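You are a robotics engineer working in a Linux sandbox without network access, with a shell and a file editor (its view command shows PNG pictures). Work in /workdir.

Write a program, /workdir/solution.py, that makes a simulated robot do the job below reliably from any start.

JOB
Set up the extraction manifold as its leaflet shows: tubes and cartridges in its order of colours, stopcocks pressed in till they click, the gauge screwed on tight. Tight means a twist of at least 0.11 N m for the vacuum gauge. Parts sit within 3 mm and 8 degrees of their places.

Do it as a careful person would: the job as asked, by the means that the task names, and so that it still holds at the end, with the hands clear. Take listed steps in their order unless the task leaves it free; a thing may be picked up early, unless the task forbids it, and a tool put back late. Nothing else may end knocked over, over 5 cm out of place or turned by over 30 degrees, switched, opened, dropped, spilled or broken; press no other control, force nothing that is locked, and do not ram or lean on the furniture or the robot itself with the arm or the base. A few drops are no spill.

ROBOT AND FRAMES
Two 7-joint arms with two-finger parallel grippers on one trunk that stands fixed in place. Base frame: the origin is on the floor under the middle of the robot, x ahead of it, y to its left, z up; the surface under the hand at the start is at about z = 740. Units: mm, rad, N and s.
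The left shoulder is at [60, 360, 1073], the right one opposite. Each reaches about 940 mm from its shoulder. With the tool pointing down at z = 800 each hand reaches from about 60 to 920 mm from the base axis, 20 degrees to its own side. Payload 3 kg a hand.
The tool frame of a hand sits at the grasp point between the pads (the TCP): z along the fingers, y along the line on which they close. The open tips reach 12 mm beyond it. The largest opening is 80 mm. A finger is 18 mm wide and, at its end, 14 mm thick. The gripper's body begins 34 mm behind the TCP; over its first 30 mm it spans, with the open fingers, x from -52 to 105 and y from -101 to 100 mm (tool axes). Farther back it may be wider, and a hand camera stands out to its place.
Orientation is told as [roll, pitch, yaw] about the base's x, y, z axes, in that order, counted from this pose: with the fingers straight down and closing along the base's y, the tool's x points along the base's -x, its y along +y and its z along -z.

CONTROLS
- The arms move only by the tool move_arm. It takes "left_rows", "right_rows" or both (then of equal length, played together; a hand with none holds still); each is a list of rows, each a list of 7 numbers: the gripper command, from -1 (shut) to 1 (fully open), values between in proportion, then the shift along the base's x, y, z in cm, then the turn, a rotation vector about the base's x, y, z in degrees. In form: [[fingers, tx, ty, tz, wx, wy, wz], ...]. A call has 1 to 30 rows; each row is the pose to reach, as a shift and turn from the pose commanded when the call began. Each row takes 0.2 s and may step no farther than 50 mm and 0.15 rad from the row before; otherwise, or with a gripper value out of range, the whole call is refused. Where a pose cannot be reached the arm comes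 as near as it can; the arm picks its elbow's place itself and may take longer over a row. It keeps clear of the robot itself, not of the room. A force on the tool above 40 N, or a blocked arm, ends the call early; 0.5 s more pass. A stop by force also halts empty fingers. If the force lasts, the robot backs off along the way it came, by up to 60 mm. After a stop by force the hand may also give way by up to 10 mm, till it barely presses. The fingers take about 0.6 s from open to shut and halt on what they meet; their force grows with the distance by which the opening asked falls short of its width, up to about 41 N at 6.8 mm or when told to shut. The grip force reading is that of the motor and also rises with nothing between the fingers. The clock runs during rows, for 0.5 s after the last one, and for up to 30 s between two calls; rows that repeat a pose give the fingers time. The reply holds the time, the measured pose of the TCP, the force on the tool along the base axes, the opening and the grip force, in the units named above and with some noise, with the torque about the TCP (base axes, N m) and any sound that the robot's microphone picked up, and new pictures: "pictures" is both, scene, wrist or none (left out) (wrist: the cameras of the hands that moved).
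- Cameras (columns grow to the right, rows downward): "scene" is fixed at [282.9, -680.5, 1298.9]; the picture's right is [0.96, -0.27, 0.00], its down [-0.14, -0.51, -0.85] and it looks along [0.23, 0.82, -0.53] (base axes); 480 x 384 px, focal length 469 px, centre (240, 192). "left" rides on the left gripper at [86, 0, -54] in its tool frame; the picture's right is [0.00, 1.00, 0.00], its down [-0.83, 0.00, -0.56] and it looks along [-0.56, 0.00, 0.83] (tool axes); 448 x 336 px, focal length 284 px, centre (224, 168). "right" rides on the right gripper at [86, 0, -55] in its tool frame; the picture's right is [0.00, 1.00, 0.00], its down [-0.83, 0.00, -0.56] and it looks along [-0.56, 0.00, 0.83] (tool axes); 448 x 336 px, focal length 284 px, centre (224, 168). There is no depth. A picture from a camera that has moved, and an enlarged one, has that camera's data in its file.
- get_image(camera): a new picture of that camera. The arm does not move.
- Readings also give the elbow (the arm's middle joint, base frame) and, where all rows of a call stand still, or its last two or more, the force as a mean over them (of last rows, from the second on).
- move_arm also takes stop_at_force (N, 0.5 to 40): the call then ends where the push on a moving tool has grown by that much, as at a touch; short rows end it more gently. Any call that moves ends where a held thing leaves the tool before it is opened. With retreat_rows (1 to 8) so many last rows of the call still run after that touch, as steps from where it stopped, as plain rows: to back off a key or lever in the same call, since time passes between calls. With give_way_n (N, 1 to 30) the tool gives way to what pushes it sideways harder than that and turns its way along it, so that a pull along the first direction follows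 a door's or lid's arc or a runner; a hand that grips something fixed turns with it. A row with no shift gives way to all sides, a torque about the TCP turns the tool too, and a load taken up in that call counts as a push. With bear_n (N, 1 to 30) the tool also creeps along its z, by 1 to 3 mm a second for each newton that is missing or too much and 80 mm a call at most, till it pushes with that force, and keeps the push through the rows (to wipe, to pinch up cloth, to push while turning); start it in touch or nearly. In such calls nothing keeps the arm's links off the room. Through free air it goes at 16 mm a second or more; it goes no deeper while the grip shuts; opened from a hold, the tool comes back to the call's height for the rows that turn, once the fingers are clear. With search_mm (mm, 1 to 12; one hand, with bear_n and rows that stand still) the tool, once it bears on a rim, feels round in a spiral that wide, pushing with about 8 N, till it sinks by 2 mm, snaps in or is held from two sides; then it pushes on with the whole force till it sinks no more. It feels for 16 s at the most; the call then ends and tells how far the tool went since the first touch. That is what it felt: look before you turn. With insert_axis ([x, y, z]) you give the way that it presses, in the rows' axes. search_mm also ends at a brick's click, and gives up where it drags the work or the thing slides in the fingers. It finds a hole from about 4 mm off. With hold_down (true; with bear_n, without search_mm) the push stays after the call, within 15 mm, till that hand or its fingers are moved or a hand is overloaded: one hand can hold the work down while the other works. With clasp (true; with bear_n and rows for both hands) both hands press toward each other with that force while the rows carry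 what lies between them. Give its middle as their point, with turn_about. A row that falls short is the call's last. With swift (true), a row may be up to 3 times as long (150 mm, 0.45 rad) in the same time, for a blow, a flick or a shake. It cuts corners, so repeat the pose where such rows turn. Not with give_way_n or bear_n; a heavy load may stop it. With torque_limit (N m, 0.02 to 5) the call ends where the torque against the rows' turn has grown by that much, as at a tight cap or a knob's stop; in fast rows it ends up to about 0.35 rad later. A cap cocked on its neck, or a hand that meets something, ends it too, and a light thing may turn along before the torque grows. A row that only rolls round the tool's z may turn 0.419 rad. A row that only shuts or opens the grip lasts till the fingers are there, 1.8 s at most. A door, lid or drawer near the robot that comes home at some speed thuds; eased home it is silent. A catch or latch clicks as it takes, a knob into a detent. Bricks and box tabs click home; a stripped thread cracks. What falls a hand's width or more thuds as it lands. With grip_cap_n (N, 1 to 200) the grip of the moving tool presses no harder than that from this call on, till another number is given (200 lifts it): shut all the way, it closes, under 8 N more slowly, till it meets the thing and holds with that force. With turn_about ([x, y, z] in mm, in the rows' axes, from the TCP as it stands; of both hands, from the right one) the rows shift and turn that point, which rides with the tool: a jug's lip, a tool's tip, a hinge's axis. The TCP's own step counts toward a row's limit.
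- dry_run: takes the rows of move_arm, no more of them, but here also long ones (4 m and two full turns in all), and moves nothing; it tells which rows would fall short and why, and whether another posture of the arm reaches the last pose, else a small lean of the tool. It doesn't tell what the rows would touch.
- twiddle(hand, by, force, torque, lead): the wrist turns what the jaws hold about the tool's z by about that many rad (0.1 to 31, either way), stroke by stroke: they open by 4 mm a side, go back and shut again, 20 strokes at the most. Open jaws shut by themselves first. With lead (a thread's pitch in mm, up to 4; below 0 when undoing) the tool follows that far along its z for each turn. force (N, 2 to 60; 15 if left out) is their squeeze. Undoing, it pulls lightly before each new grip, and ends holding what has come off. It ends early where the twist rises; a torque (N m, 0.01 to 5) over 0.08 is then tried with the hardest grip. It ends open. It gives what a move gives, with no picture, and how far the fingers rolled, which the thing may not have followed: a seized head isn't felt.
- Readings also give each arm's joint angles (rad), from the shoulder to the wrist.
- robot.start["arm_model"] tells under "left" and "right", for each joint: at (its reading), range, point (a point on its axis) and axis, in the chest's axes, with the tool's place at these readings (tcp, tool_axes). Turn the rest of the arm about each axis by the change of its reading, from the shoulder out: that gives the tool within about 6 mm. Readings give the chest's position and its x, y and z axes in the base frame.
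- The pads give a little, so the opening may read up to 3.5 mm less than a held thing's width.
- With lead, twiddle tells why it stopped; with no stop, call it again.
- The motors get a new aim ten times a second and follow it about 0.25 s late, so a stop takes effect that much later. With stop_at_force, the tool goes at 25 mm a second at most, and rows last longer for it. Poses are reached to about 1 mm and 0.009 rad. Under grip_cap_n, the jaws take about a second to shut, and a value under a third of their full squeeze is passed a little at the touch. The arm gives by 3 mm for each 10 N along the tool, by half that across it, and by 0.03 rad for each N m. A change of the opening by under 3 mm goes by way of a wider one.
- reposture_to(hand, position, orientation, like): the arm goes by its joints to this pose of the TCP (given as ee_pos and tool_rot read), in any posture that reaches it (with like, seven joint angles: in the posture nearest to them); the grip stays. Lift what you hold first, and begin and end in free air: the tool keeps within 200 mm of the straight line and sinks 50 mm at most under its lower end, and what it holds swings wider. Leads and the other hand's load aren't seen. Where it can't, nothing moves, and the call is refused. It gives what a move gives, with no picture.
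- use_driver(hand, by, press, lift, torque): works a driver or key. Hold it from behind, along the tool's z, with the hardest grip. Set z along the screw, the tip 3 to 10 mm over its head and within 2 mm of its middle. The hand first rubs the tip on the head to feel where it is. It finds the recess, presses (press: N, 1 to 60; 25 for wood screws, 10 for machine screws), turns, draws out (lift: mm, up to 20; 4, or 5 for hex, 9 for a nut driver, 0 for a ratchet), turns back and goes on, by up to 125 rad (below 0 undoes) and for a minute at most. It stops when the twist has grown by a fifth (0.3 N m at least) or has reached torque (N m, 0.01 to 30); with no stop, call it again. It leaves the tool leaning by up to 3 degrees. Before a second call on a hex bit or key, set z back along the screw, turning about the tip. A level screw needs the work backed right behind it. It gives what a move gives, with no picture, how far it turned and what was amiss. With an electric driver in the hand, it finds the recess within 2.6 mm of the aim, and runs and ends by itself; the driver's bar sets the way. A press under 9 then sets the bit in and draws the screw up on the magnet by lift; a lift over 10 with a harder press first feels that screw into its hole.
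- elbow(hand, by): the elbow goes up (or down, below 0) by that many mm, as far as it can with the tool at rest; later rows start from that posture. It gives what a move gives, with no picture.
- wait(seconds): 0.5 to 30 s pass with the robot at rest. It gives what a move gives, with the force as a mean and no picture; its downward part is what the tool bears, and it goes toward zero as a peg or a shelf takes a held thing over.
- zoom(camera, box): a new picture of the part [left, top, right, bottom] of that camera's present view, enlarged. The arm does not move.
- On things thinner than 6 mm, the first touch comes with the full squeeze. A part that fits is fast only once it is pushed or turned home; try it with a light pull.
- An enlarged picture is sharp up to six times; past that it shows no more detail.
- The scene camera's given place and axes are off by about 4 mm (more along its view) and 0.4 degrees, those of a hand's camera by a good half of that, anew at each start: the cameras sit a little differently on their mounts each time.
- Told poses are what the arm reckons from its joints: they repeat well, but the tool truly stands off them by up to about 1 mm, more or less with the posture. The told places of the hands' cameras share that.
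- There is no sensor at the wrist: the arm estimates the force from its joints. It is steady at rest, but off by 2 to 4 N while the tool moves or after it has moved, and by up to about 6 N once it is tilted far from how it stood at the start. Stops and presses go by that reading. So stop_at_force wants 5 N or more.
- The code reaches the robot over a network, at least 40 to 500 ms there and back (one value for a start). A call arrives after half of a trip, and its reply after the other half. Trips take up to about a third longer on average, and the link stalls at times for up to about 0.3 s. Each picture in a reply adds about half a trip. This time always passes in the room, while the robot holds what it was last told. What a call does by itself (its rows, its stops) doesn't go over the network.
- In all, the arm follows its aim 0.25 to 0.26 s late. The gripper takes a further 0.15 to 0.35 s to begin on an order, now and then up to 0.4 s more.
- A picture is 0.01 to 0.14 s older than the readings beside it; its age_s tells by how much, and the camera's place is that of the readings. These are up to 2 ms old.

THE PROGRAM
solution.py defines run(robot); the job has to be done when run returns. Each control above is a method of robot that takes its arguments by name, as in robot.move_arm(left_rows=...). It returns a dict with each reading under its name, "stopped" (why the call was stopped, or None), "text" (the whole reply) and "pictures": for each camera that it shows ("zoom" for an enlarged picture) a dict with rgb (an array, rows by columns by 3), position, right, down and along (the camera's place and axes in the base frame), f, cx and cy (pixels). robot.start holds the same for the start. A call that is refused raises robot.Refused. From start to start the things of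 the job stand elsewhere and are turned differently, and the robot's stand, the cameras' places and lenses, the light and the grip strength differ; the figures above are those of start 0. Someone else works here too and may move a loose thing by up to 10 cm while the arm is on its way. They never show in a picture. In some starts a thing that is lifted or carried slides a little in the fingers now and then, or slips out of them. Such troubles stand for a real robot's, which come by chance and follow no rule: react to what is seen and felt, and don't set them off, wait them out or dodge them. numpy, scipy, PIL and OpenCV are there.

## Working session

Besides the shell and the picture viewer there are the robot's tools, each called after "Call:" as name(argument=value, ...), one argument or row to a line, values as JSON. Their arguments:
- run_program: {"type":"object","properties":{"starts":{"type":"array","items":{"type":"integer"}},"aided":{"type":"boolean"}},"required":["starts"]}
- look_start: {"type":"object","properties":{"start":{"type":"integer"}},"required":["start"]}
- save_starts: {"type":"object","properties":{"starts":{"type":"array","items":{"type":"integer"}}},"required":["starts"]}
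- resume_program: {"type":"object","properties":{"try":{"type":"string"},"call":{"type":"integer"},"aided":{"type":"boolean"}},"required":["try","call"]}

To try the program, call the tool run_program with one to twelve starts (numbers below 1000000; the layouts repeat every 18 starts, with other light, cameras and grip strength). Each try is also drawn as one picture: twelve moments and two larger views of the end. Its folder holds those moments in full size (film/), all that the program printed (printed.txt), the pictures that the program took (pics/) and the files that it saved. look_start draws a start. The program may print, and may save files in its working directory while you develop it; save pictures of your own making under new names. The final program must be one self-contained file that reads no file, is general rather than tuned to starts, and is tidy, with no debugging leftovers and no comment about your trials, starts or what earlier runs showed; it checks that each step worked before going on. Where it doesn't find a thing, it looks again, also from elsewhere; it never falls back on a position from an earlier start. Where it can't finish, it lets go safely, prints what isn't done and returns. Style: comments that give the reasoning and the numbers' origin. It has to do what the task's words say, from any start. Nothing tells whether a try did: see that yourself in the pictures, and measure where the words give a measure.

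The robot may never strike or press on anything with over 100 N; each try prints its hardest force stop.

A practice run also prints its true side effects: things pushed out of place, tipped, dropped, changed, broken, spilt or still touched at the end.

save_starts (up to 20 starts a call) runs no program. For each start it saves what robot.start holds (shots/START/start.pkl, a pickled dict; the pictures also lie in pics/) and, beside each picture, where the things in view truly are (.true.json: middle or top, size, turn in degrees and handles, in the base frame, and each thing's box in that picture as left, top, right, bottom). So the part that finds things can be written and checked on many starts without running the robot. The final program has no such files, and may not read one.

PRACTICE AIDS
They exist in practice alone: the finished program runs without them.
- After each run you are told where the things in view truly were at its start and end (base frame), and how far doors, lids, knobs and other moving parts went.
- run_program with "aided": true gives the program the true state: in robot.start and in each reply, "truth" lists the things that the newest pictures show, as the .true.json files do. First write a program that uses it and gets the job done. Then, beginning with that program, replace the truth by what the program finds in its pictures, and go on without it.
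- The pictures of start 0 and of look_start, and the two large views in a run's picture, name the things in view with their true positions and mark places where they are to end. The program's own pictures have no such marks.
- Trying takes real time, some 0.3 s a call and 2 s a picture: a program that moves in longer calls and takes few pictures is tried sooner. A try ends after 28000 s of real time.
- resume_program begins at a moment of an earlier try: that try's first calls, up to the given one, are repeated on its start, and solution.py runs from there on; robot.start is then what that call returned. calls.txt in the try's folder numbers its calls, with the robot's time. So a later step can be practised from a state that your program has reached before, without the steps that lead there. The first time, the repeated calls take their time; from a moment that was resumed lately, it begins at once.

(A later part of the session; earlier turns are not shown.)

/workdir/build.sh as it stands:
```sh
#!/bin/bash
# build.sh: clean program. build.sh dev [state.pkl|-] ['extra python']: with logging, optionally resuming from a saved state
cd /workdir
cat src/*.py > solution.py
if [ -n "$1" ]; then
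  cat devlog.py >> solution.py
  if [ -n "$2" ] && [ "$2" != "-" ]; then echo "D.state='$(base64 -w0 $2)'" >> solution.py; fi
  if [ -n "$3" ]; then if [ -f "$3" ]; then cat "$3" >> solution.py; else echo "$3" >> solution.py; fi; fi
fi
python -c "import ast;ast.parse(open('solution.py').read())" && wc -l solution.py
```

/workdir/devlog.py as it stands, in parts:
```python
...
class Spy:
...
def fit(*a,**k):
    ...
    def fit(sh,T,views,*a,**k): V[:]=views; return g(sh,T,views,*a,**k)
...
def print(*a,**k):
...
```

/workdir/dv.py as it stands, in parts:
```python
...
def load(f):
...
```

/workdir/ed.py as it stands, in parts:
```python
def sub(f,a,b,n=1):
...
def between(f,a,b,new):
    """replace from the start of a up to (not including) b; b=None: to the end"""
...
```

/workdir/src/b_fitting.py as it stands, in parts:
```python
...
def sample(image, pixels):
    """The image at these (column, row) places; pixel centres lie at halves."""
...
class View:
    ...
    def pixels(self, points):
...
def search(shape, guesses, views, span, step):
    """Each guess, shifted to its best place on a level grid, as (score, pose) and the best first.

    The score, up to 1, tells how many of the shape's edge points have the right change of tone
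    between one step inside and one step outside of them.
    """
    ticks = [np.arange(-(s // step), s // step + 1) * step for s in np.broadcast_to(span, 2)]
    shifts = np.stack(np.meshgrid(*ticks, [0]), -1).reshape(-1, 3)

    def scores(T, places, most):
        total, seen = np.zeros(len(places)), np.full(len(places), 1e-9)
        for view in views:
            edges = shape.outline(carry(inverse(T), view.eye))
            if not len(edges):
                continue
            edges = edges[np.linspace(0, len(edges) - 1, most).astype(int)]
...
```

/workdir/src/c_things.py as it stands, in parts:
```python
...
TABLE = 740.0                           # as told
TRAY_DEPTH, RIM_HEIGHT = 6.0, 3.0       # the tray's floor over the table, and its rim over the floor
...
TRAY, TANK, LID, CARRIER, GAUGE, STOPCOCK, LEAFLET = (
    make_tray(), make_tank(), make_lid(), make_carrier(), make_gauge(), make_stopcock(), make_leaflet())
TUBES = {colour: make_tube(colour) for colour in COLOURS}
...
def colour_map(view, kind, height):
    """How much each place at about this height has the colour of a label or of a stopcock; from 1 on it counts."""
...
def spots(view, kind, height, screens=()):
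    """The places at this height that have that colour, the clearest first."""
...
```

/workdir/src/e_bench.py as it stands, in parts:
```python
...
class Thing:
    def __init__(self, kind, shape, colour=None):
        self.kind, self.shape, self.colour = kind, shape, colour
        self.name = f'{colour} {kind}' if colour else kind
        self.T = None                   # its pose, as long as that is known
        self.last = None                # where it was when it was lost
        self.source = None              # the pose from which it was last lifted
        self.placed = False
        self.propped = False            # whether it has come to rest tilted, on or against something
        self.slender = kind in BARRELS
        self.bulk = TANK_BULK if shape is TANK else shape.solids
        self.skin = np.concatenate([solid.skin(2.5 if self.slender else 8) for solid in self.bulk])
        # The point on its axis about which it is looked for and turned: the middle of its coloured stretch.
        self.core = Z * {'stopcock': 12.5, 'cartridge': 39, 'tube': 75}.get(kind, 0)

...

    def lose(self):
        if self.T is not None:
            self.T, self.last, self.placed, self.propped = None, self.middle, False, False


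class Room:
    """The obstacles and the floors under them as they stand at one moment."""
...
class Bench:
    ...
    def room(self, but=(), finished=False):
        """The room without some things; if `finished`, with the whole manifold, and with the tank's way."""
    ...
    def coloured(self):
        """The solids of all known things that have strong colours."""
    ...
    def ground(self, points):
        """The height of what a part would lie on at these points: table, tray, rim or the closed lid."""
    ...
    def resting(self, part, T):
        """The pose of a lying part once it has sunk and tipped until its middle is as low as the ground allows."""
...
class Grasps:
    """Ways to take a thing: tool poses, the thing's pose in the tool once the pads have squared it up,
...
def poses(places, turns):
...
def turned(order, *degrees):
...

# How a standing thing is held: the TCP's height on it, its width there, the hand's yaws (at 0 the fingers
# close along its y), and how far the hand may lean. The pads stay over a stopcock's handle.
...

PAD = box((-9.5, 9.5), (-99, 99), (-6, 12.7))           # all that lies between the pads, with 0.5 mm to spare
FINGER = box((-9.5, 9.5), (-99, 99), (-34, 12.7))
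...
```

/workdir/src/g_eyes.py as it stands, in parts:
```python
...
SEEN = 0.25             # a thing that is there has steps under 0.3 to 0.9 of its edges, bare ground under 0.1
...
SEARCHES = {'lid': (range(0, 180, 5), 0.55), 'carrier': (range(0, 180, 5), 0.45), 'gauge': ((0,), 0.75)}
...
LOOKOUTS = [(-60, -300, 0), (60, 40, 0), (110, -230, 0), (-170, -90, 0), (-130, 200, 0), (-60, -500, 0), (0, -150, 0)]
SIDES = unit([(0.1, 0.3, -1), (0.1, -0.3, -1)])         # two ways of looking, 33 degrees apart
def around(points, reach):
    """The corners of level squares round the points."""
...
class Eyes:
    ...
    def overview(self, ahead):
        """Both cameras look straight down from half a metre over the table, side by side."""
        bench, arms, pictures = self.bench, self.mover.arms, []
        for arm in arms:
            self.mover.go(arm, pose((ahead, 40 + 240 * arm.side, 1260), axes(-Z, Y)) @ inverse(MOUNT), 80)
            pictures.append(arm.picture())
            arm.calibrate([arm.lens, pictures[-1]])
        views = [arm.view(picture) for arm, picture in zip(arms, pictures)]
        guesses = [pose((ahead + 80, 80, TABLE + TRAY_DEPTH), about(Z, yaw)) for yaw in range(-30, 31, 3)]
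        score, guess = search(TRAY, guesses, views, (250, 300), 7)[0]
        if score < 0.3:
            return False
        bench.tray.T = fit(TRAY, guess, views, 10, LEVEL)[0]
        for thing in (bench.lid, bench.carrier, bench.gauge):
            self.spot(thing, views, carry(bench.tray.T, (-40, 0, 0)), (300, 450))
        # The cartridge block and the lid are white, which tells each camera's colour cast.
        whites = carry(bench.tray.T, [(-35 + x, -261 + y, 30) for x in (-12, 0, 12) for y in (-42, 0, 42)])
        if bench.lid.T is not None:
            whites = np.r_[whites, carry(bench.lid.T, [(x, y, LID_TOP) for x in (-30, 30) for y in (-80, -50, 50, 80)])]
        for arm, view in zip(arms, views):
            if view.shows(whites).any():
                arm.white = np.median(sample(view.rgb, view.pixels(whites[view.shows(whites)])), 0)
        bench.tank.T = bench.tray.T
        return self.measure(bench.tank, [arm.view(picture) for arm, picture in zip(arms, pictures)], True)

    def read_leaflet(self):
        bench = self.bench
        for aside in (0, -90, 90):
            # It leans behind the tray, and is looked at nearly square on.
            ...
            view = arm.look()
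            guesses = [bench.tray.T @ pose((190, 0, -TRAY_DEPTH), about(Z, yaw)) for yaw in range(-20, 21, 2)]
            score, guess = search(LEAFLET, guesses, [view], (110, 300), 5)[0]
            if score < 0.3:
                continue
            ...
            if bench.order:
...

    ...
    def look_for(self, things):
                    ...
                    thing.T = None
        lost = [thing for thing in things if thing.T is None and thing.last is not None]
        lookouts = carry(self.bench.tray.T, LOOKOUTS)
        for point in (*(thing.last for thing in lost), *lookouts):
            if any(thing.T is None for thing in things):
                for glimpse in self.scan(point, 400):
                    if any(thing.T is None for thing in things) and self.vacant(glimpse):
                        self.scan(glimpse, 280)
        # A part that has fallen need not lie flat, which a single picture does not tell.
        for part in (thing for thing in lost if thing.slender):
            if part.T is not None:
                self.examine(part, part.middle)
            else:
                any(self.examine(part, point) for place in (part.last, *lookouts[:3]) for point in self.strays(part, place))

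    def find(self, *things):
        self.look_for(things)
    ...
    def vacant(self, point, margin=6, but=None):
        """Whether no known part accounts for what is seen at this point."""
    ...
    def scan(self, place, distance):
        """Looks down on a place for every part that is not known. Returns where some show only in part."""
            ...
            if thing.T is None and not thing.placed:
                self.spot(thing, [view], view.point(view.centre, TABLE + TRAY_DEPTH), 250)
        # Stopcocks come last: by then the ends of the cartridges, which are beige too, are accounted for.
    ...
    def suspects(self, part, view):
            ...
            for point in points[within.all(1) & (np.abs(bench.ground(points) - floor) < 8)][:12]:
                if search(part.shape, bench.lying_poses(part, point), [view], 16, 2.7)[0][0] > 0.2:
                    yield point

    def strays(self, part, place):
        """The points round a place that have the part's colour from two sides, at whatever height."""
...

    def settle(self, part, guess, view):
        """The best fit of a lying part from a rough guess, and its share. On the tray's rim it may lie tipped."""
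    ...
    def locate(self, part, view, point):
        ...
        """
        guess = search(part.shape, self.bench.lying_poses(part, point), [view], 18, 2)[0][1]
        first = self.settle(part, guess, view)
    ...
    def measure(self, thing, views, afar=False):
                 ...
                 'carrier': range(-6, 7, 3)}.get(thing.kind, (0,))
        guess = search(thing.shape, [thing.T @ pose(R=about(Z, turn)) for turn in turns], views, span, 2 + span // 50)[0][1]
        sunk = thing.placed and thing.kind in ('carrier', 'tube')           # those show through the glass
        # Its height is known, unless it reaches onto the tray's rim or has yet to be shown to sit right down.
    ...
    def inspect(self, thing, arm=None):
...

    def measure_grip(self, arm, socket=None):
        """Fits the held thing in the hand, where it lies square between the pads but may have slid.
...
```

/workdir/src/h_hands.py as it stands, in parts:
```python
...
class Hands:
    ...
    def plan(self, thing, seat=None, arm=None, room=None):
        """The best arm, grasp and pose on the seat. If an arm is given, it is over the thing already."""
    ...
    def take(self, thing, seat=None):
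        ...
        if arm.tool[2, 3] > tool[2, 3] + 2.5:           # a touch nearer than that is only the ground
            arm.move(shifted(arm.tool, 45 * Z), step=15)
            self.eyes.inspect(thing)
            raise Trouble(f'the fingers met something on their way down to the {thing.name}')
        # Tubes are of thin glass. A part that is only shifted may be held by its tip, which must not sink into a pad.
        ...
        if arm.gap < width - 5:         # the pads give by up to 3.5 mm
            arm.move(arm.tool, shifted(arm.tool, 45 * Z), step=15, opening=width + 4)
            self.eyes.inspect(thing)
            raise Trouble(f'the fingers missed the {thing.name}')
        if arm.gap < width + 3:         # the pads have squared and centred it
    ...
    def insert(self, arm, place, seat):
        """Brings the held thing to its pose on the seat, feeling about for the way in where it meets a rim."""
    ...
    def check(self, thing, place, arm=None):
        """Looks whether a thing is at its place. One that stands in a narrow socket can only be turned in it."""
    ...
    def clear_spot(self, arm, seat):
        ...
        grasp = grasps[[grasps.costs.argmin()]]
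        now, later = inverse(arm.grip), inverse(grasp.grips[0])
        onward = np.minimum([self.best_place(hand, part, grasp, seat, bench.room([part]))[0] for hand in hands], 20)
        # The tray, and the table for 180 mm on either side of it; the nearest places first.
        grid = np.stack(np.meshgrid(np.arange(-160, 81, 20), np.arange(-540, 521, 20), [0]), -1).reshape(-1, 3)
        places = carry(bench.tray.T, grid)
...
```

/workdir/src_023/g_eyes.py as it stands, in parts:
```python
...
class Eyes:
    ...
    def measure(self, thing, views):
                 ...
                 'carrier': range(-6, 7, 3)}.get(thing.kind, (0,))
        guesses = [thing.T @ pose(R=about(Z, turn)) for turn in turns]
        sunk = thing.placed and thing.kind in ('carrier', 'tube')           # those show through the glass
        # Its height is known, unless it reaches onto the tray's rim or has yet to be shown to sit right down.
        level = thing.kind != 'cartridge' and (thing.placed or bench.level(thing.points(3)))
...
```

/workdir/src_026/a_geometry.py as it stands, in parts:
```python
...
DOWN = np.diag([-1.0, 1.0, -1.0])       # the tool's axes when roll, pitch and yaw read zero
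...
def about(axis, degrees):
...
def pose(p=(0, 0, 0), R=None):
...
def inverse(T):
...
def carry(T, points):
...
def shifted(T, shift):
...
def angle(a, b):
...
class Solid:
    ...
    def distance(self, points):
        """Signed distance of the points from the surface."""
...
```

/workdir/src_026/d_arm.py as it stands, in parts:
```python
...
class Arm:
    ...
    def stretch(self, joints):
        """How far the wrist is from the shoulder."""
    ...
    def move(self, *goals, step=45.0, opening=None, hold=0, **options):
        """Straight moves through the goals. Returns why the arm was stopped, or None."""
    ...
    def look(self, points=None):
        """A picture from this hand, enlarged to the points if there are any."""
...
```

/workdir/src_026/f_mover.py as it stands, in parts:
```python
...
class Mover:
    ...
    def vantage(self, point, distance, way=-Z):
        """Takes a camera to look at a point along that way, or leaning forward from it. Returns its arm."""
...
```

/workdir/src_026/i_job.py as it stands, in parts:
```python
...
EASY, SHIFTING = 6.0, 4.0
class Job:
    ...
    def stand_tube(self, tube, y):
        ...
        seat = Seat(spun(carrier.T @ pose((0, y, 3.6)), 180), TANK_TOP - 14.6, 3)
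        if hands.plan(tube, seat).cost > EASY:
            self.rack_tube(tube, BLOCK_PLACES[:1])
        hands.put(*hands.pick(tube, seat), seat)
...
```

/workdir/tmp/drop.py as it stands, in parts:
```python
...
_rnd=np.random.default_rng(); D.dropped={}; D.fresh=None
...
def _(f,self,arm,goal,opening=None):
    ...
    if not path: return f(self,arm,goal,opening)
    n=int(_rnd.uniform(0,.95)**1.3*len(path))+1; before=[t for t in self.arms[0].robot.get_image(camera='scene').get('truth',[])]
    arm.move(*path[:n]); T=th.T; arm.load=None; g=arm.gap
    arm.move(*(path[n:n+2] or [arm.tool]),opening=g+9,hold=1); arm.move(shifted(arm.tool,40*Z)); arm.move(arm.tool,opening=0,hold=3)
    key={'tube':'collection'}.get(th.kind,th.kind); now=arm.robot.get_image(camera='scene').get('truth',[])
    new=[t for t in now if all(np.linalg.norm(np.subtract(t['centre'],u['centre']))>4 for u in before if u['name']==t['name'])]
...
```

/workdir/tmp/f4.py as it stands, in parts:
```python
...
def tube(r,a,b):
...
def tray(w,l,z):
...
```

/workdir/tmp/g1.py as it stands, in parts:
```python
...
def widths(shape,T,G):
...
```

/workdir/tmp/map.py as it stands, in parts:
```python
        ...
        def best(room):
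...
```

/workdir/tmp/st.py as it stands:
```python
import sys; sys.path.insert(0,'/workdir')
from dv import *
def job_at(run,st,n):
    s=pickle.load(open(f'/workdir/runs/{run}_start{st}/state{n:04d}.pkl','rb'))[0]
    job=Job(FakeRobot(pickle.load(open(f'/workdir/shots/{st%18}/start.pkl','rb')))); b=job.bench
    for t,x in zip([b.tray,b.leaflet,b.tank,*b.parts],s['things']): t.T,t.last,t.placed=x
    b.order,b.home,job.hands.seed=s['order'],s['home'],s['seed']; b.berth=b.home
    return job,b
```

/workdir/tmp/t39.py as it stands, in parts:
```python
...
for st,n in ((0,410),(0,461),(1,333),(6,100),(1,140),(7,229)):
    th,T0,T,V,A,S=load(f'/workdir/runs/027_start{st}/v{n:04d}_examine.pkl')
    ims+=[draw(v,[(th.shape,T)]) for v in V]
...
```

View /workdir/tmp/a1.png

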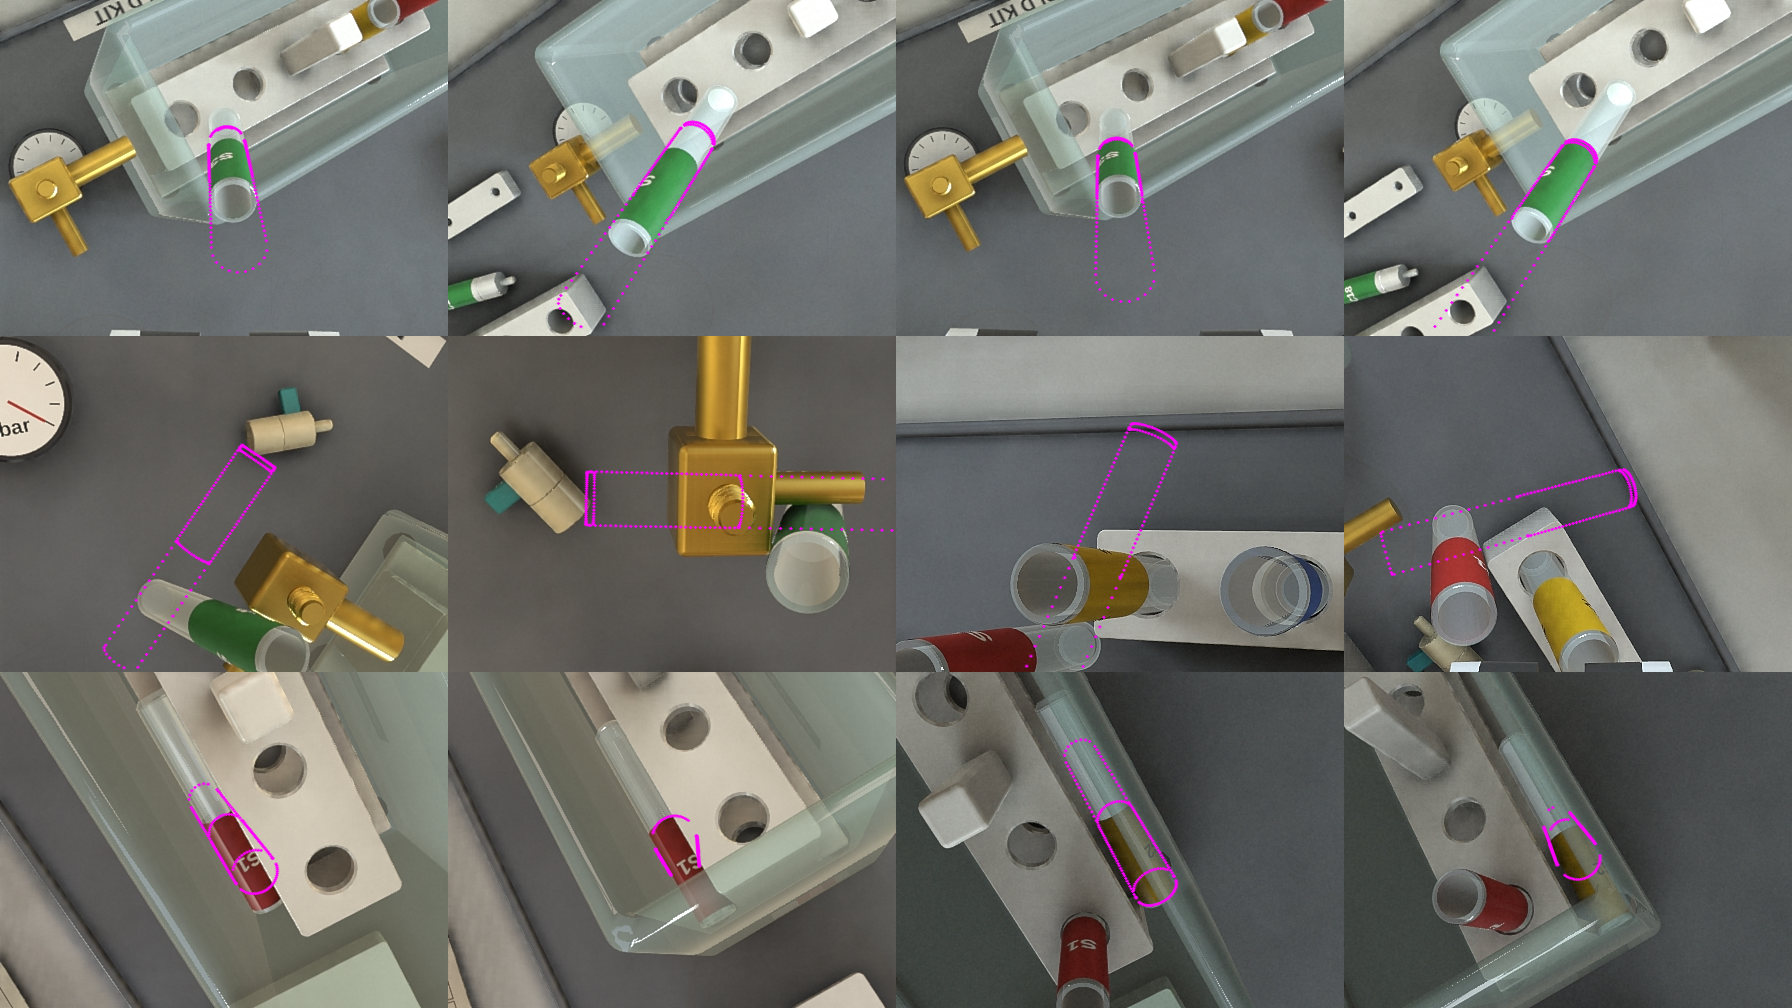

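```bash
cd /workdir && python - <<'E'
from ed import *
# 3-D search
sub('b','''    """Each guess, shifted to its best place on a level grid, as (score, pose) and the best first.
''','''    """Each guess, shifted to its best place on a grid that reaches `span` along x, y and z, as (score, pose)
    and the best first.
''')
sub('b','''for s in np.broadcast_to(span, 2)]
    shifts = np.stack(np.meshgrid(*ticks, [0]), -1).reshape(-1, 3)''','''for s in span]
    shifts = np.stack(np.meshgrid(*ticks), -1).reshape(-1, 3)''')
sub('g',"views, (250, 300), 7)","views, (250, 300, 0), 7)")
sub('g',"(-40, 0, 0)), (300, 450))","(-40, 0, 0)), (300, 450, 0))")
sub('g',"[view], (110, 300), 5)","[view], (110, 300, 0), 5)")
sub('g',"TABLE + TRAY_DEPTH), 250)","TABLE + TRAY_DEPTH), (250, 250, 0))")
sub('g',"[view], 16, 2.7)","[view], (16, 16, 0), 2.7)")
sub('g',"[view], 18, 2)","[view], (18, 18, 0), 2)")
sub('g',"""        guess = search(thing.shape, [thing.T @ pose(R=about(Z, turn)) for turn in turns], views, span, 2 + span // 50)[0][1]
""","""        guesses = [thing.T @ pose(R=about(Z, turn)) for turn in turns]
        guess = search(thing.shape, guesses, views, (span, span, 0), 2 + span // 50)[0][1]
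""")
between('g',"        lost = [thing for thing in things if","    def find(self",'''        lost = [thing for thing in things if thing.T is None and thing.last is not None]
        lookouts = carry(self.bench.tray.T, LOOKOUTS)
        for thing in lost:
            self.track(thing, [thing.last])
        for point in (*(thing.last for thing in lost), *lookouts):
            if any(thing.T is None for thing in things):
                for glimpse in self.scan(point, 400):
                    if any(thing.T is None for thing in things) and self.vacant(glimpse):
                        self.scan(glimpse, 280)
        for thing in lost:
            self.track(thing, lookouts[:3])
            if thing.T is not None and thing.kind in ('lid', 'carrier'):
                self.examine(thing, thing.middle)

''')
between('g',"    def strays(self","    def settle(self",'''    def track(self, part, places):
        """Looks for a lost slender part round these places. It need not have come to lie flat, so
        spots of its colour are looked at from two sides, which tells how high they are."""
        bench, kind = self.bench, part.colour or part.kind
        for place in places:
            if part.T is not None or not part.slender:
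                return
            place = np.r_[place[:2], bench.ground(place)]
            first, second = (self.mover.vantage(place, 360, way).look() for way in SIDES)
            amount, points = colour_map(second, kind, place[2]), []
            for spot in spots(first, kind, place[2])[:20]:
                sight = first.point(first.pixels(spot), np.arange(TABLE + 5, TABLE + 200, 2)[:, None])
                amounts = sample(amount, second.pixels(sight))
                point = np.median(sight[amounts >= 0.9 * amounts.max()], 0)
                if amounts.max() > 0.8 and all(solid.distance(point) > 6 for solid in bench.coloured()):
                    points.append(point)
            for point in points[:4]:
                if self.examine(part, point):
                    return

    def examine(self, thing, point):
        """Fits a thing near this point from two sides, however it leans. Returns whether it is there."""
        bench, fits = self.bench, []
        reach = {'stopcock': 25, 'cartridge': 45, 'tube': 55}.get(thing.kind, 110)
        outer = around([point - reach / 2 * Z, point + reach / 2 * Z], reach)
        views = [self.mover.vantage(point, 180 + reach, way).look(outer) for way in SIDES]
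        guesses = [pose(point - R @ thing.core, R) for R in thing.attitudes()]
        span = (10, 10, 0) if thing.kind == 'stopcock' else (12, 12, 15)
        guesses = [T for _, T in search(thing.shape, guesses, views, span, 2.5)[:8]]
        if thing.slender:           # its middle looks the same from both ends
            guesses += [T @ pose(2 * thing.core, about(X, 180)) for T in guesses[:3]]
        screens = bench.room([thing, bench.tank]).solids
        for T in guesses:
            for near in (8, 4):
                T, share = fit(thing.shape, T, views, near, (5, 5, 5, 8, 8, 25), T[:3, :3], screens, thing.core)
            fits.append((T, share))
        T, share = max(fits, key=lambda hit: hit[1])
        found = share > SEEN + 0.1 and self.vacant(carry(T, thing.core), 3, thing)
        if found:
            flat = bench.resting(thing, T) if thing.slender else T
            thing.T, thing.propped = T, angle(T[:3, 2], flat[:3, 2]) > 8 or T[2, 3] > flat[2, 3] + 4
        return found

''')
sub('e',"""        # The point on its axis about which it is looked for and turned: the middle of its coloured stretch.
        self.core = Z * {'stopcock': 12.5, 'cartridge': 39, 'tube': 75}.get(kind, 0)""",
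"""        # The point on its axis about which it is looked for and turned: the middle of what shows best.
        self.core = Z * {'stopcock': 12.5, 'cartridge': 39, 'tube': 75, 'carrier': 53}.get(kind, 0)""")
sub('e','''    def lose(self):''','''    def attitudes(self):
        """How it may be turned after a fall, in steps of 12 degrees: anyhow if it is slender, else tipped a little."""
        tips = [about(about(Z, way) @ X, tilt) for tilt in range(0, 181 if self.slender else 37, 12)
                for way in np.arange(0, 360, 12 / max(np.sin(np.radians(tilt)), 0.01))]
        if not self.slender:
            return [tip @ self.T[:3, :3] for tip in tips]
        return [tip @ about(Z, roll) for tip in tips for roll in range(0, 360, 360 if self.colour else 60)]

    def lose(self):''')
between('e',"# How a standing thing is held","PAD = box",'''# How a standing thing is held: the TCP's height on it, how far the hand may lean back and forth, and the
# thing's width at each of the hand's yaws (at 0 the fingers close along its y). The first yaw is the
# steadiest. The pads stay over a stopcock's handle, and the camera must still see the gauge's dial.
HOLDS = {'carrier': (108, (-25, 25), {90: 14, 0: 14}), 'lid': (35.5, (-25, 25), {0: 14, 90: 42}),
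         'tank': (118, (-15, 15), {90: 8}), 'stopcock': (25, (-8, 8), {90: 14}),
         'tube': (99, (-15, 15), dict.fromkeys(range(90, 270, 30), 16)),
         'gauge': (33, (-25, 15), dict.fromkeys(range(0, 180, 15), 40))}


def top_grasps(thing, x=0.0):
    """Grasps from above on a standing thing, this far from its axis."""
    height, (least, most), widths = HOLDS[thing.kind]
    yaw, width, lean = np.transpose([(yaw + flip, width, lean) for yaw, width in widths.items() for flip in (0, 180)
                                     for lean in (0, -8, 8, -15, 15, -25, 25) if least <= lean <= most])
    local = poses((x, 0, height), turned('ZY', yaw, lean) @ DOWN)
    costs = np.abs(lean) / 10 + 3 * (yaw % 180 != yaw[0]) * (thing.kind != 'gauge')
    # A tube is round, so however it is taken, its x is from then on counted along the pads' way.
    held = poses((x, 0, height), turned('ZY', 0 * yaw + 90, lean) @ DOWN) if thing.kind == 'tube' else local
    return Grasps(thing.T @ local, np.linalg.inv(held), width, width, costs)


''')
sub('h',"""            arm.move(shifted(arm.tool, 45 * Z), step=15)
            self.eyes.inspect(thing)
""","""            arm.move(shifted(arm.tool, 45 * Z), step=15)
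            self.eyes.doubt(thing)
""")
sub('h',"""opening=width + 4)
            self.eyes.inspect(thing)
""","""opening=width + 4)
            self.eyes.doubt(thing)
""")
sub('g','''    def measure_grip(self''','''    def doubt(self, thing):
        """After the fingers have not found a thing as it was seen. The long edges of a lid or carrier
        that has been pushed lengthwise still fit where they were, so the larger things are looked for anew."""
        if thing.kind in SEARCHES:
            thing.lose()
        else:
            self.inspect(thing)

    def measure_grip(self''')
sub('i',"""        if hands.plan(tube, seat).cost > EASY:
            self.rack_tube""","""        if np.linalg.norm((tube.T - seat.poses[0])[:3, 3]) < 3.5:          # it has fallen into its own hole
            return hands.check(tube, seat.poses[0])
        if hands.plan(tube, seat).cost > EASY + 3 * (tube.last is not None):
            self.rack_tube""")
sub('h',"""        now, later = inverse(arm.grip), inverse(grasp.grips[0])
""","""        now, later = inverse(arm.grip), inverse(grasp.grips[0])
        if part.slender:            # if it is held aslant, it will fall flat
            later = pose(part.core, part.T[:3, :3].T @ bench.resting(part, part.T)[:3, :3]) @ pose(-part.core) @ later
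""")
E
python - <<'E'
import sys; sys.path.insert(0,'/workdir')
from dev import *
g=Thing('gauge',GAUGE); g.T=pose(); G=top_grasps(g); print(sorted(set(G.grips[:,0,2].round(2))))
t=Thing('tube',TUBES['red'],'red'); t.T=pose(); print(len(t.attitudes()), len(top_grasps(t)))
E
grep -n "middle" src/*.py | grep -v "part.middle\|other.middle\|#\|\"\"\"" | cut -c1-150 | head -30
```

```text
[np.float64(-0.42), np.float64(-0.26), np.float64(-0.14), np.float64(-0.0), np.float64(0.14), np.float64(0.26)]
294 60
src/c_things.py:32:    for middle, half_x, half_y, top in ((60, 16, 79, 26), (-35, 16, 79, 30), (-125, 10, 73, 11)):
src/c_things.py:33:        shape.block(box((middle - half_x, middle + half_x), (-261 - half_y, -261 + half_y), (0, top)), BRIGHT, 1, 6)
src/d_arm.py:138:        middle = self.limits[6].mean()
src/d_arm.py:139:        joints[:, 6] = middle + wrapped(joints[:, 6] - middle, 2 * np.pi)
src/d_arm.py:151:        middle = wrist + np.linspace(0, 1, 16)[:, None, None] * (elbow - wrist)
src/d_arm.py:153:        cheek = middle[:, :9] - 85 * outward
src/d_arm.py:154:        return np.concatenate([middle + 65 * under, cheek + 45 * under], 1).reshape(len(joints), -1, 3)
src/d_arm.py:214:        middle = np.clip((pixels.max(0) + pixels.min(0)) / 2, half, size - half)
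src/d_arm.py:215:        zoom = self.robot.zoom(camera=self.name, box=np.r_[middle - half, middle + half].tolist())
src/e_bench.py:37:    def middle(self):
src/e_bench.py:57:            self.T, self.last, self.placed, self.propped = None, self.middle, False, False
src/e_bench.py:132:        middle, way = carry(T, balance * Z), unit(T[:3, 2] * (X + Y))
src/e_bench.py:133:        ground = self.ground(middle + np.outer(stations - balance, way))
src/e_bench.py:140:        return pose(np.r_[middle[:2], heights[k]] - balance * R[:, 2], R)
src/e_bench.py:244:        middle = station[:, None] * axis + asides[:, None] * rolled[..., 0] + height[:, None] * rolled[..., 2]
src/e_bench.py:245:        return poses(thing.T[:3, 3] + middle - 3.35 * turns[..., 2], turns)
src/g_eyes.py:117:                self.examine(thing, thing.middle)
src/g_eyes.py:149:    def spot(self, thing, views, middle, span):
src/g_eyes.py:152:        guesses = [pose(middle, self.bench.tray.T[:3, :3] @ about(Z, yaw)) for yaw in yaws]
src/g_eyes.py:163:        for floor in (TABLE + 4, bench.ground(bench.lid.middle)) if bench.lid.placed else (TABLE + 4,):
src/g_eyes.py:218:        middle = view.point(view.pixels(found), carry(bench.resting(part, guess), part.core)[2])
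src/g_eyes.py:219:        guess = bench.resting(part, shifted(guess, middle - found))
src/g_eyes.py:223:            T = nudged(guess, np.r_[0, 0, 0, tip * basis[:, 1]], middle)
src/g_eyes.py:234:        Its middle looks the same from both ends, so the best find is set against itself turned round.
src/g_eyes.py:253:            return self.locate(thing, views[0], thing.middle)
src/g_eyes.py:279:        lookers = (self.mover.vantage(thing.middle, 200 if thing.slender else 320, unit(way)) for way in ways)
src/h_hands.py:132:            arm.move(nudged(arm.tool, np.r_[0.5 * Z, 11 * Z], thing.middle), hold=1)
src/h_hands.py:194:            thing.T = pose((*thing.T[:2, 3], self.bench.ground(thing.middle)), about(Z, heading(thing.T[:3, 0])))
```

```bash
cd /workdir && python - <<'E'
from ed import *
sub('e',"'gauge': (33, (-25, 15)","'gauge': (33, (-15, 25)")
sub('i',"> EASY + 3 * (tube.last is not None):","> EASY:")
sub('/workdir/tmp/drop.py',"n=int(_rnd.uniform(0,.95)**1.3*len(path))+1;","n=min(int(_rnd.integers(1,4)),len(path)-1);")
sub('/workdir/tmp/drop.py',"TRIES=4","TRIES=4")
E
cat > tmp/t40.py <<'E'
from st import *
for st,n in ((0,114),(0,410),(0,461),(0,533),(1,267),(1,140),(7,229),(6,192),(7,98)):
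    f=f'/workdir/runs/027_start{st}/v{n:04d}_examine.pkl'
    th,T0,T,V,A,S=load(f); truth=pickle.load(open(f.replace('examine','truth'),'rb'))[0]
    job,b=job_at('027',st,int(sorted(glob.glob(f'/workdir/runs/027_start{st}/state*'))[0][-8:-4]))
    b.room=lambda but=(),S=S: Room([s for s in S if s.half[1]!=98],[]); job.eyes.vacant=lambda *a:True
    it=iter(V); job.mover.vantage=lambda *a:type('A',(),{'look':lambda s,p:next(it)})()
    t0=time.time(); th.T=None; ok=job.eyes.examine(th,T0[:3,3])
    if ok:
        c=carry(th.T,50*Z); t=min((t for t in truth if 'collection' in t['name']),key=lambda t:np.linalg.norm(t['centre']-c))
        print(st,n,(c-t['centre']).round(1),round(angle(th.T[:3,2],Z)),t['tilt'],th.propped,round(time.time()-t0,1))
    else: print(st,n,'no')
E
cd tmp; python t40.py
```

```text
0 114 [-0.  -0.9  0.2] 9 9 True 6.3
0 410 [ 0.5 -0.8  0. ] 27 28 True 5.9
0 461 [-0.5 -0.6 -0.4] 28 28 True 6.0
0 533 [-0.1 -0.3 -0. ] 0 0 True 6.1
1 267 [-1.4  0.1 -0.1] 0 0 True 6.0
1 140 [-0.2 -0.2 -0.5] 89 90 True 6.1
7 229 [-0.6 -1.  -1.9] 89 90 True 6.2
6 192 [-0.6 -0.4 -0.2] 97 97 False 6.4
7 98 [-0.9  1.   0.6] 87 87 False 6.3
```

```bash
cd /workdir && ./build.sh dev - tmp/dropS.py
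```

```text
2394 solution.py
```

Call:
run_program(
  starts=[1,7,10,13],
  aided=true,
)

```text
start 1: the program ran to its end; ended at 3029 s after 1051 calls; force stops 0; side effects: none; picture: runs/028_start1/film.png
truly, at the start (base frame, mm): tube carrier middle [444.0, 354.0, 802.0], turned -131.0 degrees; manifold lid middle [585.0, 338.0, 767.0], turned -90.0 degrees; collection tube middle [610.0, -174.0, 796.0], turned -90.0 degrees; extraction cartridge middle [447.0, 200.0, 755.0], turned -80.0 degrees; collection tube middle [610.0, -90.0, 796.0], turned -90.0 degrees; extraction cartridge middle [470.0, -81.0, 755.0], turned 0.0 degrees; collection tube middle [610.0, -216.0, 796.0], turned -90.0 degrees; extraction cartridge middle [382.0, -171.0, 755.0], turned -155.0 degrees; collection tube middle [610.0, -132.0, 796.0], turned -90.0 degrees; extraction cartridge middle [499.0, -244.0, 757.0], turned 58.0 degrees; stopcock middle [330.0, 78.0, 746.0], turned -37.0 degrees; stopcock middle [705.0, -148.0, 746.0], turned -133.0 degrees; stopcock middle [332.0, -143.0, 746.0], turned -134.0 degrees; stopcock middle [415.0, 118.0, 752.0], turned 41.0 degrees; vacuum gauge middle [462.0, 26.0, 762.0], turned 132.0 degrees; manifold tank middle [550.0, 79.0, 812.0], turned -90.0 degrees
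truly, at the end (base frame, mm): tube carrier middle [444.0, 354.0, 802.0], turned -131.0 degrees; manifold lid middle [554.0, 110.0, 893.0], turned -91.0 degrees; collection tube middle [610.0, -174.0, 796.0], turned -90.0 degrees; extraction cartridge middle [556.0, 179.0, 944.0], turned 53.0 degrees; collection tube middle [610.0, -90.0, 796.0], turned -90.0 degrees; extraction cartridge middle [555.0, 139.0, 944.0], turned 95.0 degrees; collection tube middle [610.0, -216.0, 796.0], turned -90.0 degrees; extraction cartridge middle [554.0, 81.0, 944.0], turned 108.0 degrees; collection tube middle [610.0, -132.0, 796.0], turned -90.0 degrees; extraction cartridge middle [553.0, 41.0, 944.0], turned 59.0 degrees; stopcock middle [550.0, 179.0, 899.0], turned -91.0 degrees; stopcock middle [550.0, 139.0, 899.0], turned -96.0 degrees; stopcock middle [548.0, 41.0, 899.0], turned -91.0 degrees; stopcock middle [549.0, 81.0, 899.0], turned -92.0 degrees; vacuum gauge middle [552.0, -34.0, 838.0], turned 125.0 degrees
Trouble: the yellow cartridge slipped out of the fingers.
Trouble: the yellow cartridge slipped out of the fingers.
Trouble: the gauge slipped out of the fingers.
Trouble: the stopcock slipped out of the fingers.
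Trouble: the stopcock slipped out of the fingers.
Trouble: the stopcock slipped out of the fingers.
Trouble: the stopcock slipped out of the fingers.
Trouble: the stopcock slipped out of the fingers.
Trouble: the stopcock slipped out of the fingers.
Trouble: the blue cartridge slipped out of the fingers.
Trouble: the green cartridge slipped out of the fingers.
Trouble: the red cartridge slipped out of the fingers.
Stopping: test over.
Not done: carrier, red tube, yellow tube, green tube, blue tube, tightening the gauge.
robot 3029s cpu 1076s calls 1051 pics 288

start 7: the program ran to its end; ended at 2091 s after 957 calls; force stops 1, the hardest at 42 N; side effects: spe cock0 on the floor; picture: runs/028_start7/film.png
truly, at the start (base frame, mm): tube carrier middle [510.0, 388.0, 802.0], turned -90.0 degrees; manifold lid middle [635.0, 388.0, 767.0], turned -90.0 degrees; collection tube middle [660.0, -124.0, 796.0], turned -90.0 degrees; extraction cartridge middle [736.0, -187.0, 755.0], turned 64.0 degrees; collection tube middle [660.0, -40.0, 796.0], turned -90.0 degrees; extraction cartridge middle [452.0, 34.0, 755.0], turned 26.0 degrees; collection tube middle [660.0, -166.0, 796.0], turned -90.0 degrees; extraction cartridge middle [542.0, -188.0, 757.0], turned -97.0 degrees; collection tube middle [660.0, -82.0, 796.0], turned -90.0 degrees; extraction cartridge middle [518.0, -20.0, 755.0], turned -12.0 degrees; stopcock middle [701.0, -140.0, 753.0], turned 2.0 degrees; stopcock middle [404.0, 15.0, 754.0], turned -116.0 degrees; stopcock middle [411.0, -127.0, 752.0], turned -172.0 degrees; stopcock middle [760.0, -145.0, 746.0], turned -126.0 degrees; vacuum gauge middle [426.0, 347.0, 762.0], turned 51.0 degrees; manifold tank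 middle [600.0, 129.0, 812.0], turned -90.0 degrees
truly, at the end (base frame, mm): tube carrier middle [567.0, 360.0, 802.0], turned -88.0 degrees; manifold lid middle [495.0, 73.0, 776.0], turned -57.0 degrees; collection tube middle [660.0, -125.0, 796.0], turned -89.0 degrees; extraction cartridge middle [837.0, -81.0, 749.0], turned 67.0 degrees; collection tube middle [660.0, -40.0, 796.0], turned -90.0 degrees; collection tube middle [660.0, -167.0, 796.0], turned -90.0 degrees; collection tube middle [660.0, -82.0, 796.0], turned -90.0 degrees; stopcock middle [437.0, -56.0, 6.0], turned 161.0 degrees; vacuum gauge middle [600.0, 15.0, 838.0], turned -27.0 degrees
Trouble: the lid slipped out of the fingers.
Trouble: the stopcock slipped out of the fingers.
Trouble: the stopcock slipped out of the fingers.
Trouble: the red cartridge slipped out of the fingers.
Trouble: the stopcock slipped out of the fingers.
Trouble: the stopcock does not sit square in the fingers.
Trouble: the stopcock is not where it should be.
GAVEUP press_stopcock
Trouble: the yellow cartridge slipped out of the fingers.
Trouble: the yellow cartridge is not where it should be.
Trouble: no hand can get there to look.
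Trouble: no hand can get there to look.
GAVEUP plug_cartridge
Trouble: the green cartridge slipped out of the fingers.
Trouble: the green cartridge is not where it should be.
Trouble: the left hand was stopped on its way: stopped in row 12 (left hand): the force on the tool passed its limit at 42 N (the readings are from after the stop); the commanded pose is now the measured one.
Trouble: no hand can get there to look.
GAVEUP plug_cartridge
Trouble: the red cartridge slipped out of the fingers.
Trouble: the right hand has no room to take the red cartridge.
Trouble: no hand has room to take the red cartridge.
Trouble: no hand has room to take the red cartridge.
GAVEUP plug_cartridge
Trouble: 'NoneType' object has no attribute 'T'.
Trouble: 'NoneType' object has no attribute 'T'.
Trouble: 'NoneType' object has no attribute 'T'.
Trouble: 'NoneType' object has no attribute 'T'.
GAVEUP plug_cartridge
Trouble: no hand can get there.
Trouble: no hand can get there.
Trouble: no hand can get there.
Trouble: no hand can get there.
GAVEUP click_again
Trouble: the gauge slipped out of the fingers.
Stopping: test over.
Not done: carrier, red tube, yellow tube, green tube, blue tube, stopcock, red cartridge, yellow cartridge, green cartridge, blue cartridge, clicking every stopcock in, tightening the gauge.
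robot 2091s cpu 651s calls 957 pics 369

start 10: the program ran to its end; ended at 2428 s after 569 calls; force stops 0; side effects: none; picture: runs/028_start10/film.png
truly, at the start (base frame, mm): tube carrier middle [560.0, 338.0, 802.0], turned -90.0 degrees; manifold lid middle [685.0, 338.0, 767.0], turned -90.0 degrees; collection tube middle [710.0, -174.0, 796.0], turned -90.0 degrees; extraction cartridge middle [460.0, -237.0, 757.0], turned -178.0 degrees; collection tube middle [710.0, -90.0, 796.0], turned -90.0 degrees; extraction cartridge middle [735.0, 98.0, 757.0], turned -107.0 degrees; collection tube middle [710.0, -216.0, 796.0], turned -90.0 degrees; extraction cartridge middle [725.0, -304.0, 749.0], turned 123.0 degrees; collection tube middle [710.0, -132.0, 796.0], turned -90.0 degrees; extraction cartridge middle [424.0, -94.0, 753.0], turned 97.0 degrees; stopcock middle [461.0, -49.0, 753.0], turned 175.0 degrees; stopcock middle [572.0, 193.0, 752.0], turned 100.0 degrees; stopcock middle [468.0, -5.0, 752.0], turned -23.0 degrees; stopcock middle [726.0, -264.0, 746.0], turned -26.0 degrees; vacuum gauge middle [432.0, 52.0, 756.0], turned 165.0 degrees; manifold tank middle [650.0, 79.0, 812.0], turned -90.0 degrees
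truly, at the end (base frame, mm): tube carrier middle [560.0, 338.0, 802.0], turned -90.0 degrees; manifold lid middle [650.0, 109.0, 893.0], turned -90.0 degrees; collection tube middle [710.0, -174.0, 796.0], turned -90.0 degrees; extraction cartridge middle [650.0, 178.0, 944.0], turned -140.0 degrees; collection tube middle [710.0, -90.0, 796.0], turned -90.0 degrees; extraction cartridge middle [733.0, 93.0, 757.0], turned -105.0 degrees; collection tube middle [710.0, -216.0, 796.0], turned -90.0 degrees; extraction cartridge middle [650.0, 80.0, 944.0], turned 85.0 degrees; collection tube middle [710.0, -132.0, 796.0], turned -90.0 degrees; extraction cartridge middle [424.0, -94.0, 753.0], turned 97.0 degrees; stopcock middle [645.0, 80.0, 899.0], turned -90.0 degrees; stopcock middle [572.0, 193.0, 752.0], turned 100.0 degrees; stopcock middle [645.0, 138.0, 899.0], turned -91.0 degrees; stopcock middle [645.0, 178.0, 899.0], turned -90.0 degrees; vacuum gauge middle [651.0, -143.0, 766.0], turned 19.0 degrees
oom to take the stopcock.
GAVEUP free
Trouble: no hand has room to take the stopcock.
Trouble: no hand has room to take the stopcock.
Trouble: no hand has room to take the stopcock.
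Trouble: no hand has room to take the stopcock.
GAVEUP free
Trouble: no hand has room to take the stopcock.
Trouble: no hand has room to take the stopcock.
Trouble: no hand has room to take the stopcock.
Trouble: no hand has room to take the stopcock.
GAVEUP free
Trouble: no hand has room to take the stopcock.
Trouble: no hand has room to take the stopcock.
Trouble: no hand has room to take the stopcock.
Trouble: no hand has room to take the stopcock.
GAVEUP free
Trouble: no hand has room to take the stopcock.
Trouble: no hand has room to take the stopcock.
Trouble: no hand has room to take the stopcock.
Trouble: no hand has room to take the stopcock.
GAVEUP free
Trouble: no hand has room to take the stopcock.
Trouble: no hand has room to take the stopcock.
Trouble: no hand has room to take the stopcock.
Trouble: no hand has room to take the stopcock.
GAVEUP free
Trouble: the stopcock slipped out of the fingers.
Trouble: the stopcock slipped out of the fingers.
Trouble: the stopcock slipped out of the fingers.
Trouble: no hand has room to take the stopcock.
Trouble: no hand has room to take the stopcock.
Trouble: no hand has room to take the stopcock.
Trouble: no hand has room to take the stopcock.
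GAVEUP press_stopcock
Trouble: no hand has room to take the yellow cartridge.
Trouble: no hand has room to take the yellow cartridge.
Trouble: no hand has room to take the yellow cartridge.
Trouble: no hand has room to take the yellow cartridge.
GAVEUP plug_cartridge
Trouble: the green cartridge slipped out of the fingers.
Trouble: the green cartridge slipped out of the fingers.
Trouble: the red cartridge slipped out of the fingers.
Trouble: the red cartridge slipped out of the fingers.
Trouble: 'NoneType' object has no attribute 'T'.
Trouble: 'NoneType' object has no attribute 'T'.
Trouble: 'NoneType' object has no attribute 'T'.
Trouble: 'NoneType' object has no attribute 'T'.
GAVEUP plug_cartridge
Trouble: the gauge slipped out of the fingers.
Trouble: the gauge is nowhere to be seen.
Trouble: the gauge is nowhere to be seen.
Trouble: the gauge is nowhere to be seen.
GAVEUP set_gauge
Stopping: test over.
Not done: carrier, red tube, yellow tube, green tube, blue tube, stopcock, yellow cartridge, blue cartridge, gauge, tightening the gauge.
robot 2428s cpu 1377s calls 569 pics 144

start 13: the program ran to its end; ended at 1798 s after 593 calls; force stops 0; side effects: spe cart3 on the floor; picture: runs/028_start13/film.png
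truly, at the start (base frame, mm): tube carrier middle [629.0, 349.0, 802.0], turned 81.0 degrees; manifold lid middle [735.0, 338.0, 767.0], turned -90.0 degrees; collection tube middle [760.0, -174.0, 796.0], turned -90.0 degrees; extraction cartridge middle [593.0, -273.0, 753.0], turned -173.0 degrees; collection tube middle [760.0, -90.0, 796.0], turned -90.0 degrees; extraction cartridge middle [513.0, -161.0, 756.0], turned -91.0 degrees; collection tube middle [760.0, -216.0, 796.0], turned -90.0 degrees; extraction cartridge middle [518.0, -39.0, 757.0], turned 115.0 degrees; collection tube middle [760.0, -132.0, 796.0], turned -90.0 degrees; extraction cartridge middle [521.0, 10.0, 756.0], turned -57.0 degrees; stopcock middle [655.0, -283.0, 746.0], turned -148.0 degrees; stopcock middle [795.0, -13.0, 752.0], turned -78.0 degrees; stopcock middle [554.0, 112.0, 752.0], turned 100.0 degrees; stopcock middle [497.0, -104.0, 756.0], turned 111.0 degrees; vacuum gauge middle [516.0, -235.0, 762.0], turned -167.0 degrees; manifold tank middle [700.0, 79.0, 812.0], turned -90.0 degrees
truly, at the end (base frame, mm): tube carrier middle [629.0, 349.0, 802.0], turned 81.0 degrees; manifold lid middle [709.0, 106.0, 893.0], turned -90.0 degrees; collection tube middle [760.0, -174.0, 796.0], turned -90.0 degrees; extraction cartridge middle [594.0, -273.0, 753.0], turned -171.0 degrees; collection tube middle [760.0, -90.0, 796.0], turned -90.0 degrees; extraction cartridge middle [710.0, 135.0, 944.0], turned -44.0 degrees; collection tube middle [760.0, -216.0, 796.0], turned -90.0 degrees; extraction cartridge middle [510.0, -20.0, 757.0], turned -67.0 degrees; collection tube middle [760.0, -132.0, 796.0], turned -90.0 degrees; extraction cartridge middle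 [304.0, -88.0, 9.0], turned -74.0 degrees; stopcock middle [681.0, -118.0, 781.0], turned -154.0 degrees; stopcock middle [716.0, -72.0, 752.0], turned -27.0 degrees; stopcock middle [704.0, 135.0, 899.0], turned -91.0 degrees; stopcock middle [521.0, -40.0, 752.0], turned 111.0 degrees; vacuum gauge middle [663.0, -85.0, 793.0], turned 126.0 degrees
Trouble: the stopcock slipped out of the fingers.
Trouble: the blue cartridge slipped out of the fingers.
Trouble: the stopcock slipped out of the fingers.
Trouble: the stopcock slipped out of the fingers.
Trouble: the stopcock slipped out of the fingers.
Trouble: no hand has room to take the stopcock.
Trouble: no hand has room to take the stopcock.
Trouble: no hand has room to take the stopcock.
Trouble: no hand has room to take the stopcock.
GAVEUP press_stopcock
Trouble: no hand has room to take the stopcock.
Trouble: no hand has room to take the stopcock.
Trouble: no hand has room to take the stopcock.
Trouble: no hand has room to take the stopcock.
GAVEUP press_stopcock
Trouble: no hand has room to take the stopcock.
Trouble: no hand has room to take the stopcock.
Trouble: no hand has room to take the stopcock.
Trouble: no hand has room to take the stopcock.
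GAVEUP press_stopcock
Trouble: the yellow cartridge slipped out of the fingers.
Trouble: 'NoneType' object has no attribute 'T'.
Trouble: 'NoneType' object has no attribute 'T'.
Trouble: 'NoneType' object has no attribute 'T'.
Trouble: 'NoneType' object has no attribute 'T'.
GAVEUP plug_cartridge
Trouble: 'NoneType' object has no attribute 'T'.
Trouble: 'NoneType' object has no attribute 'T'.
Trouble: 'NoneType' object has no attribute 'T'.
Trouble: 'NoneType' object has no attribute 'T'.
GAVEUP plug_cartridge
Trouble: the blue cartridge is nowhere to be seen.
Trouble: the blue cartridge is nowhere to be seen.
Trouble: the blue cartridge is nowhere to be seen.
Trouble: the blue cartridge is nowhere to be seen.
GAVEUP plug_cartridge
Trouble: the gauge slipped out of the fingers.
Trouble: no hand has room to take the gauge.
Trouble: no hand has room to take the gauge.
Trouble: no hand has room to take the gauge.
GAVEUP set_gauge
Stopping: test over.
Not done: carrier, red tube, yellow tube, green tube, blue tube, stopcock, stopcock, stopcock, red cartridge, green cartridge, blue cartridge, gauge, tightening the gauge.
robot 1798s cpu 527s calls 593 pics 173
```

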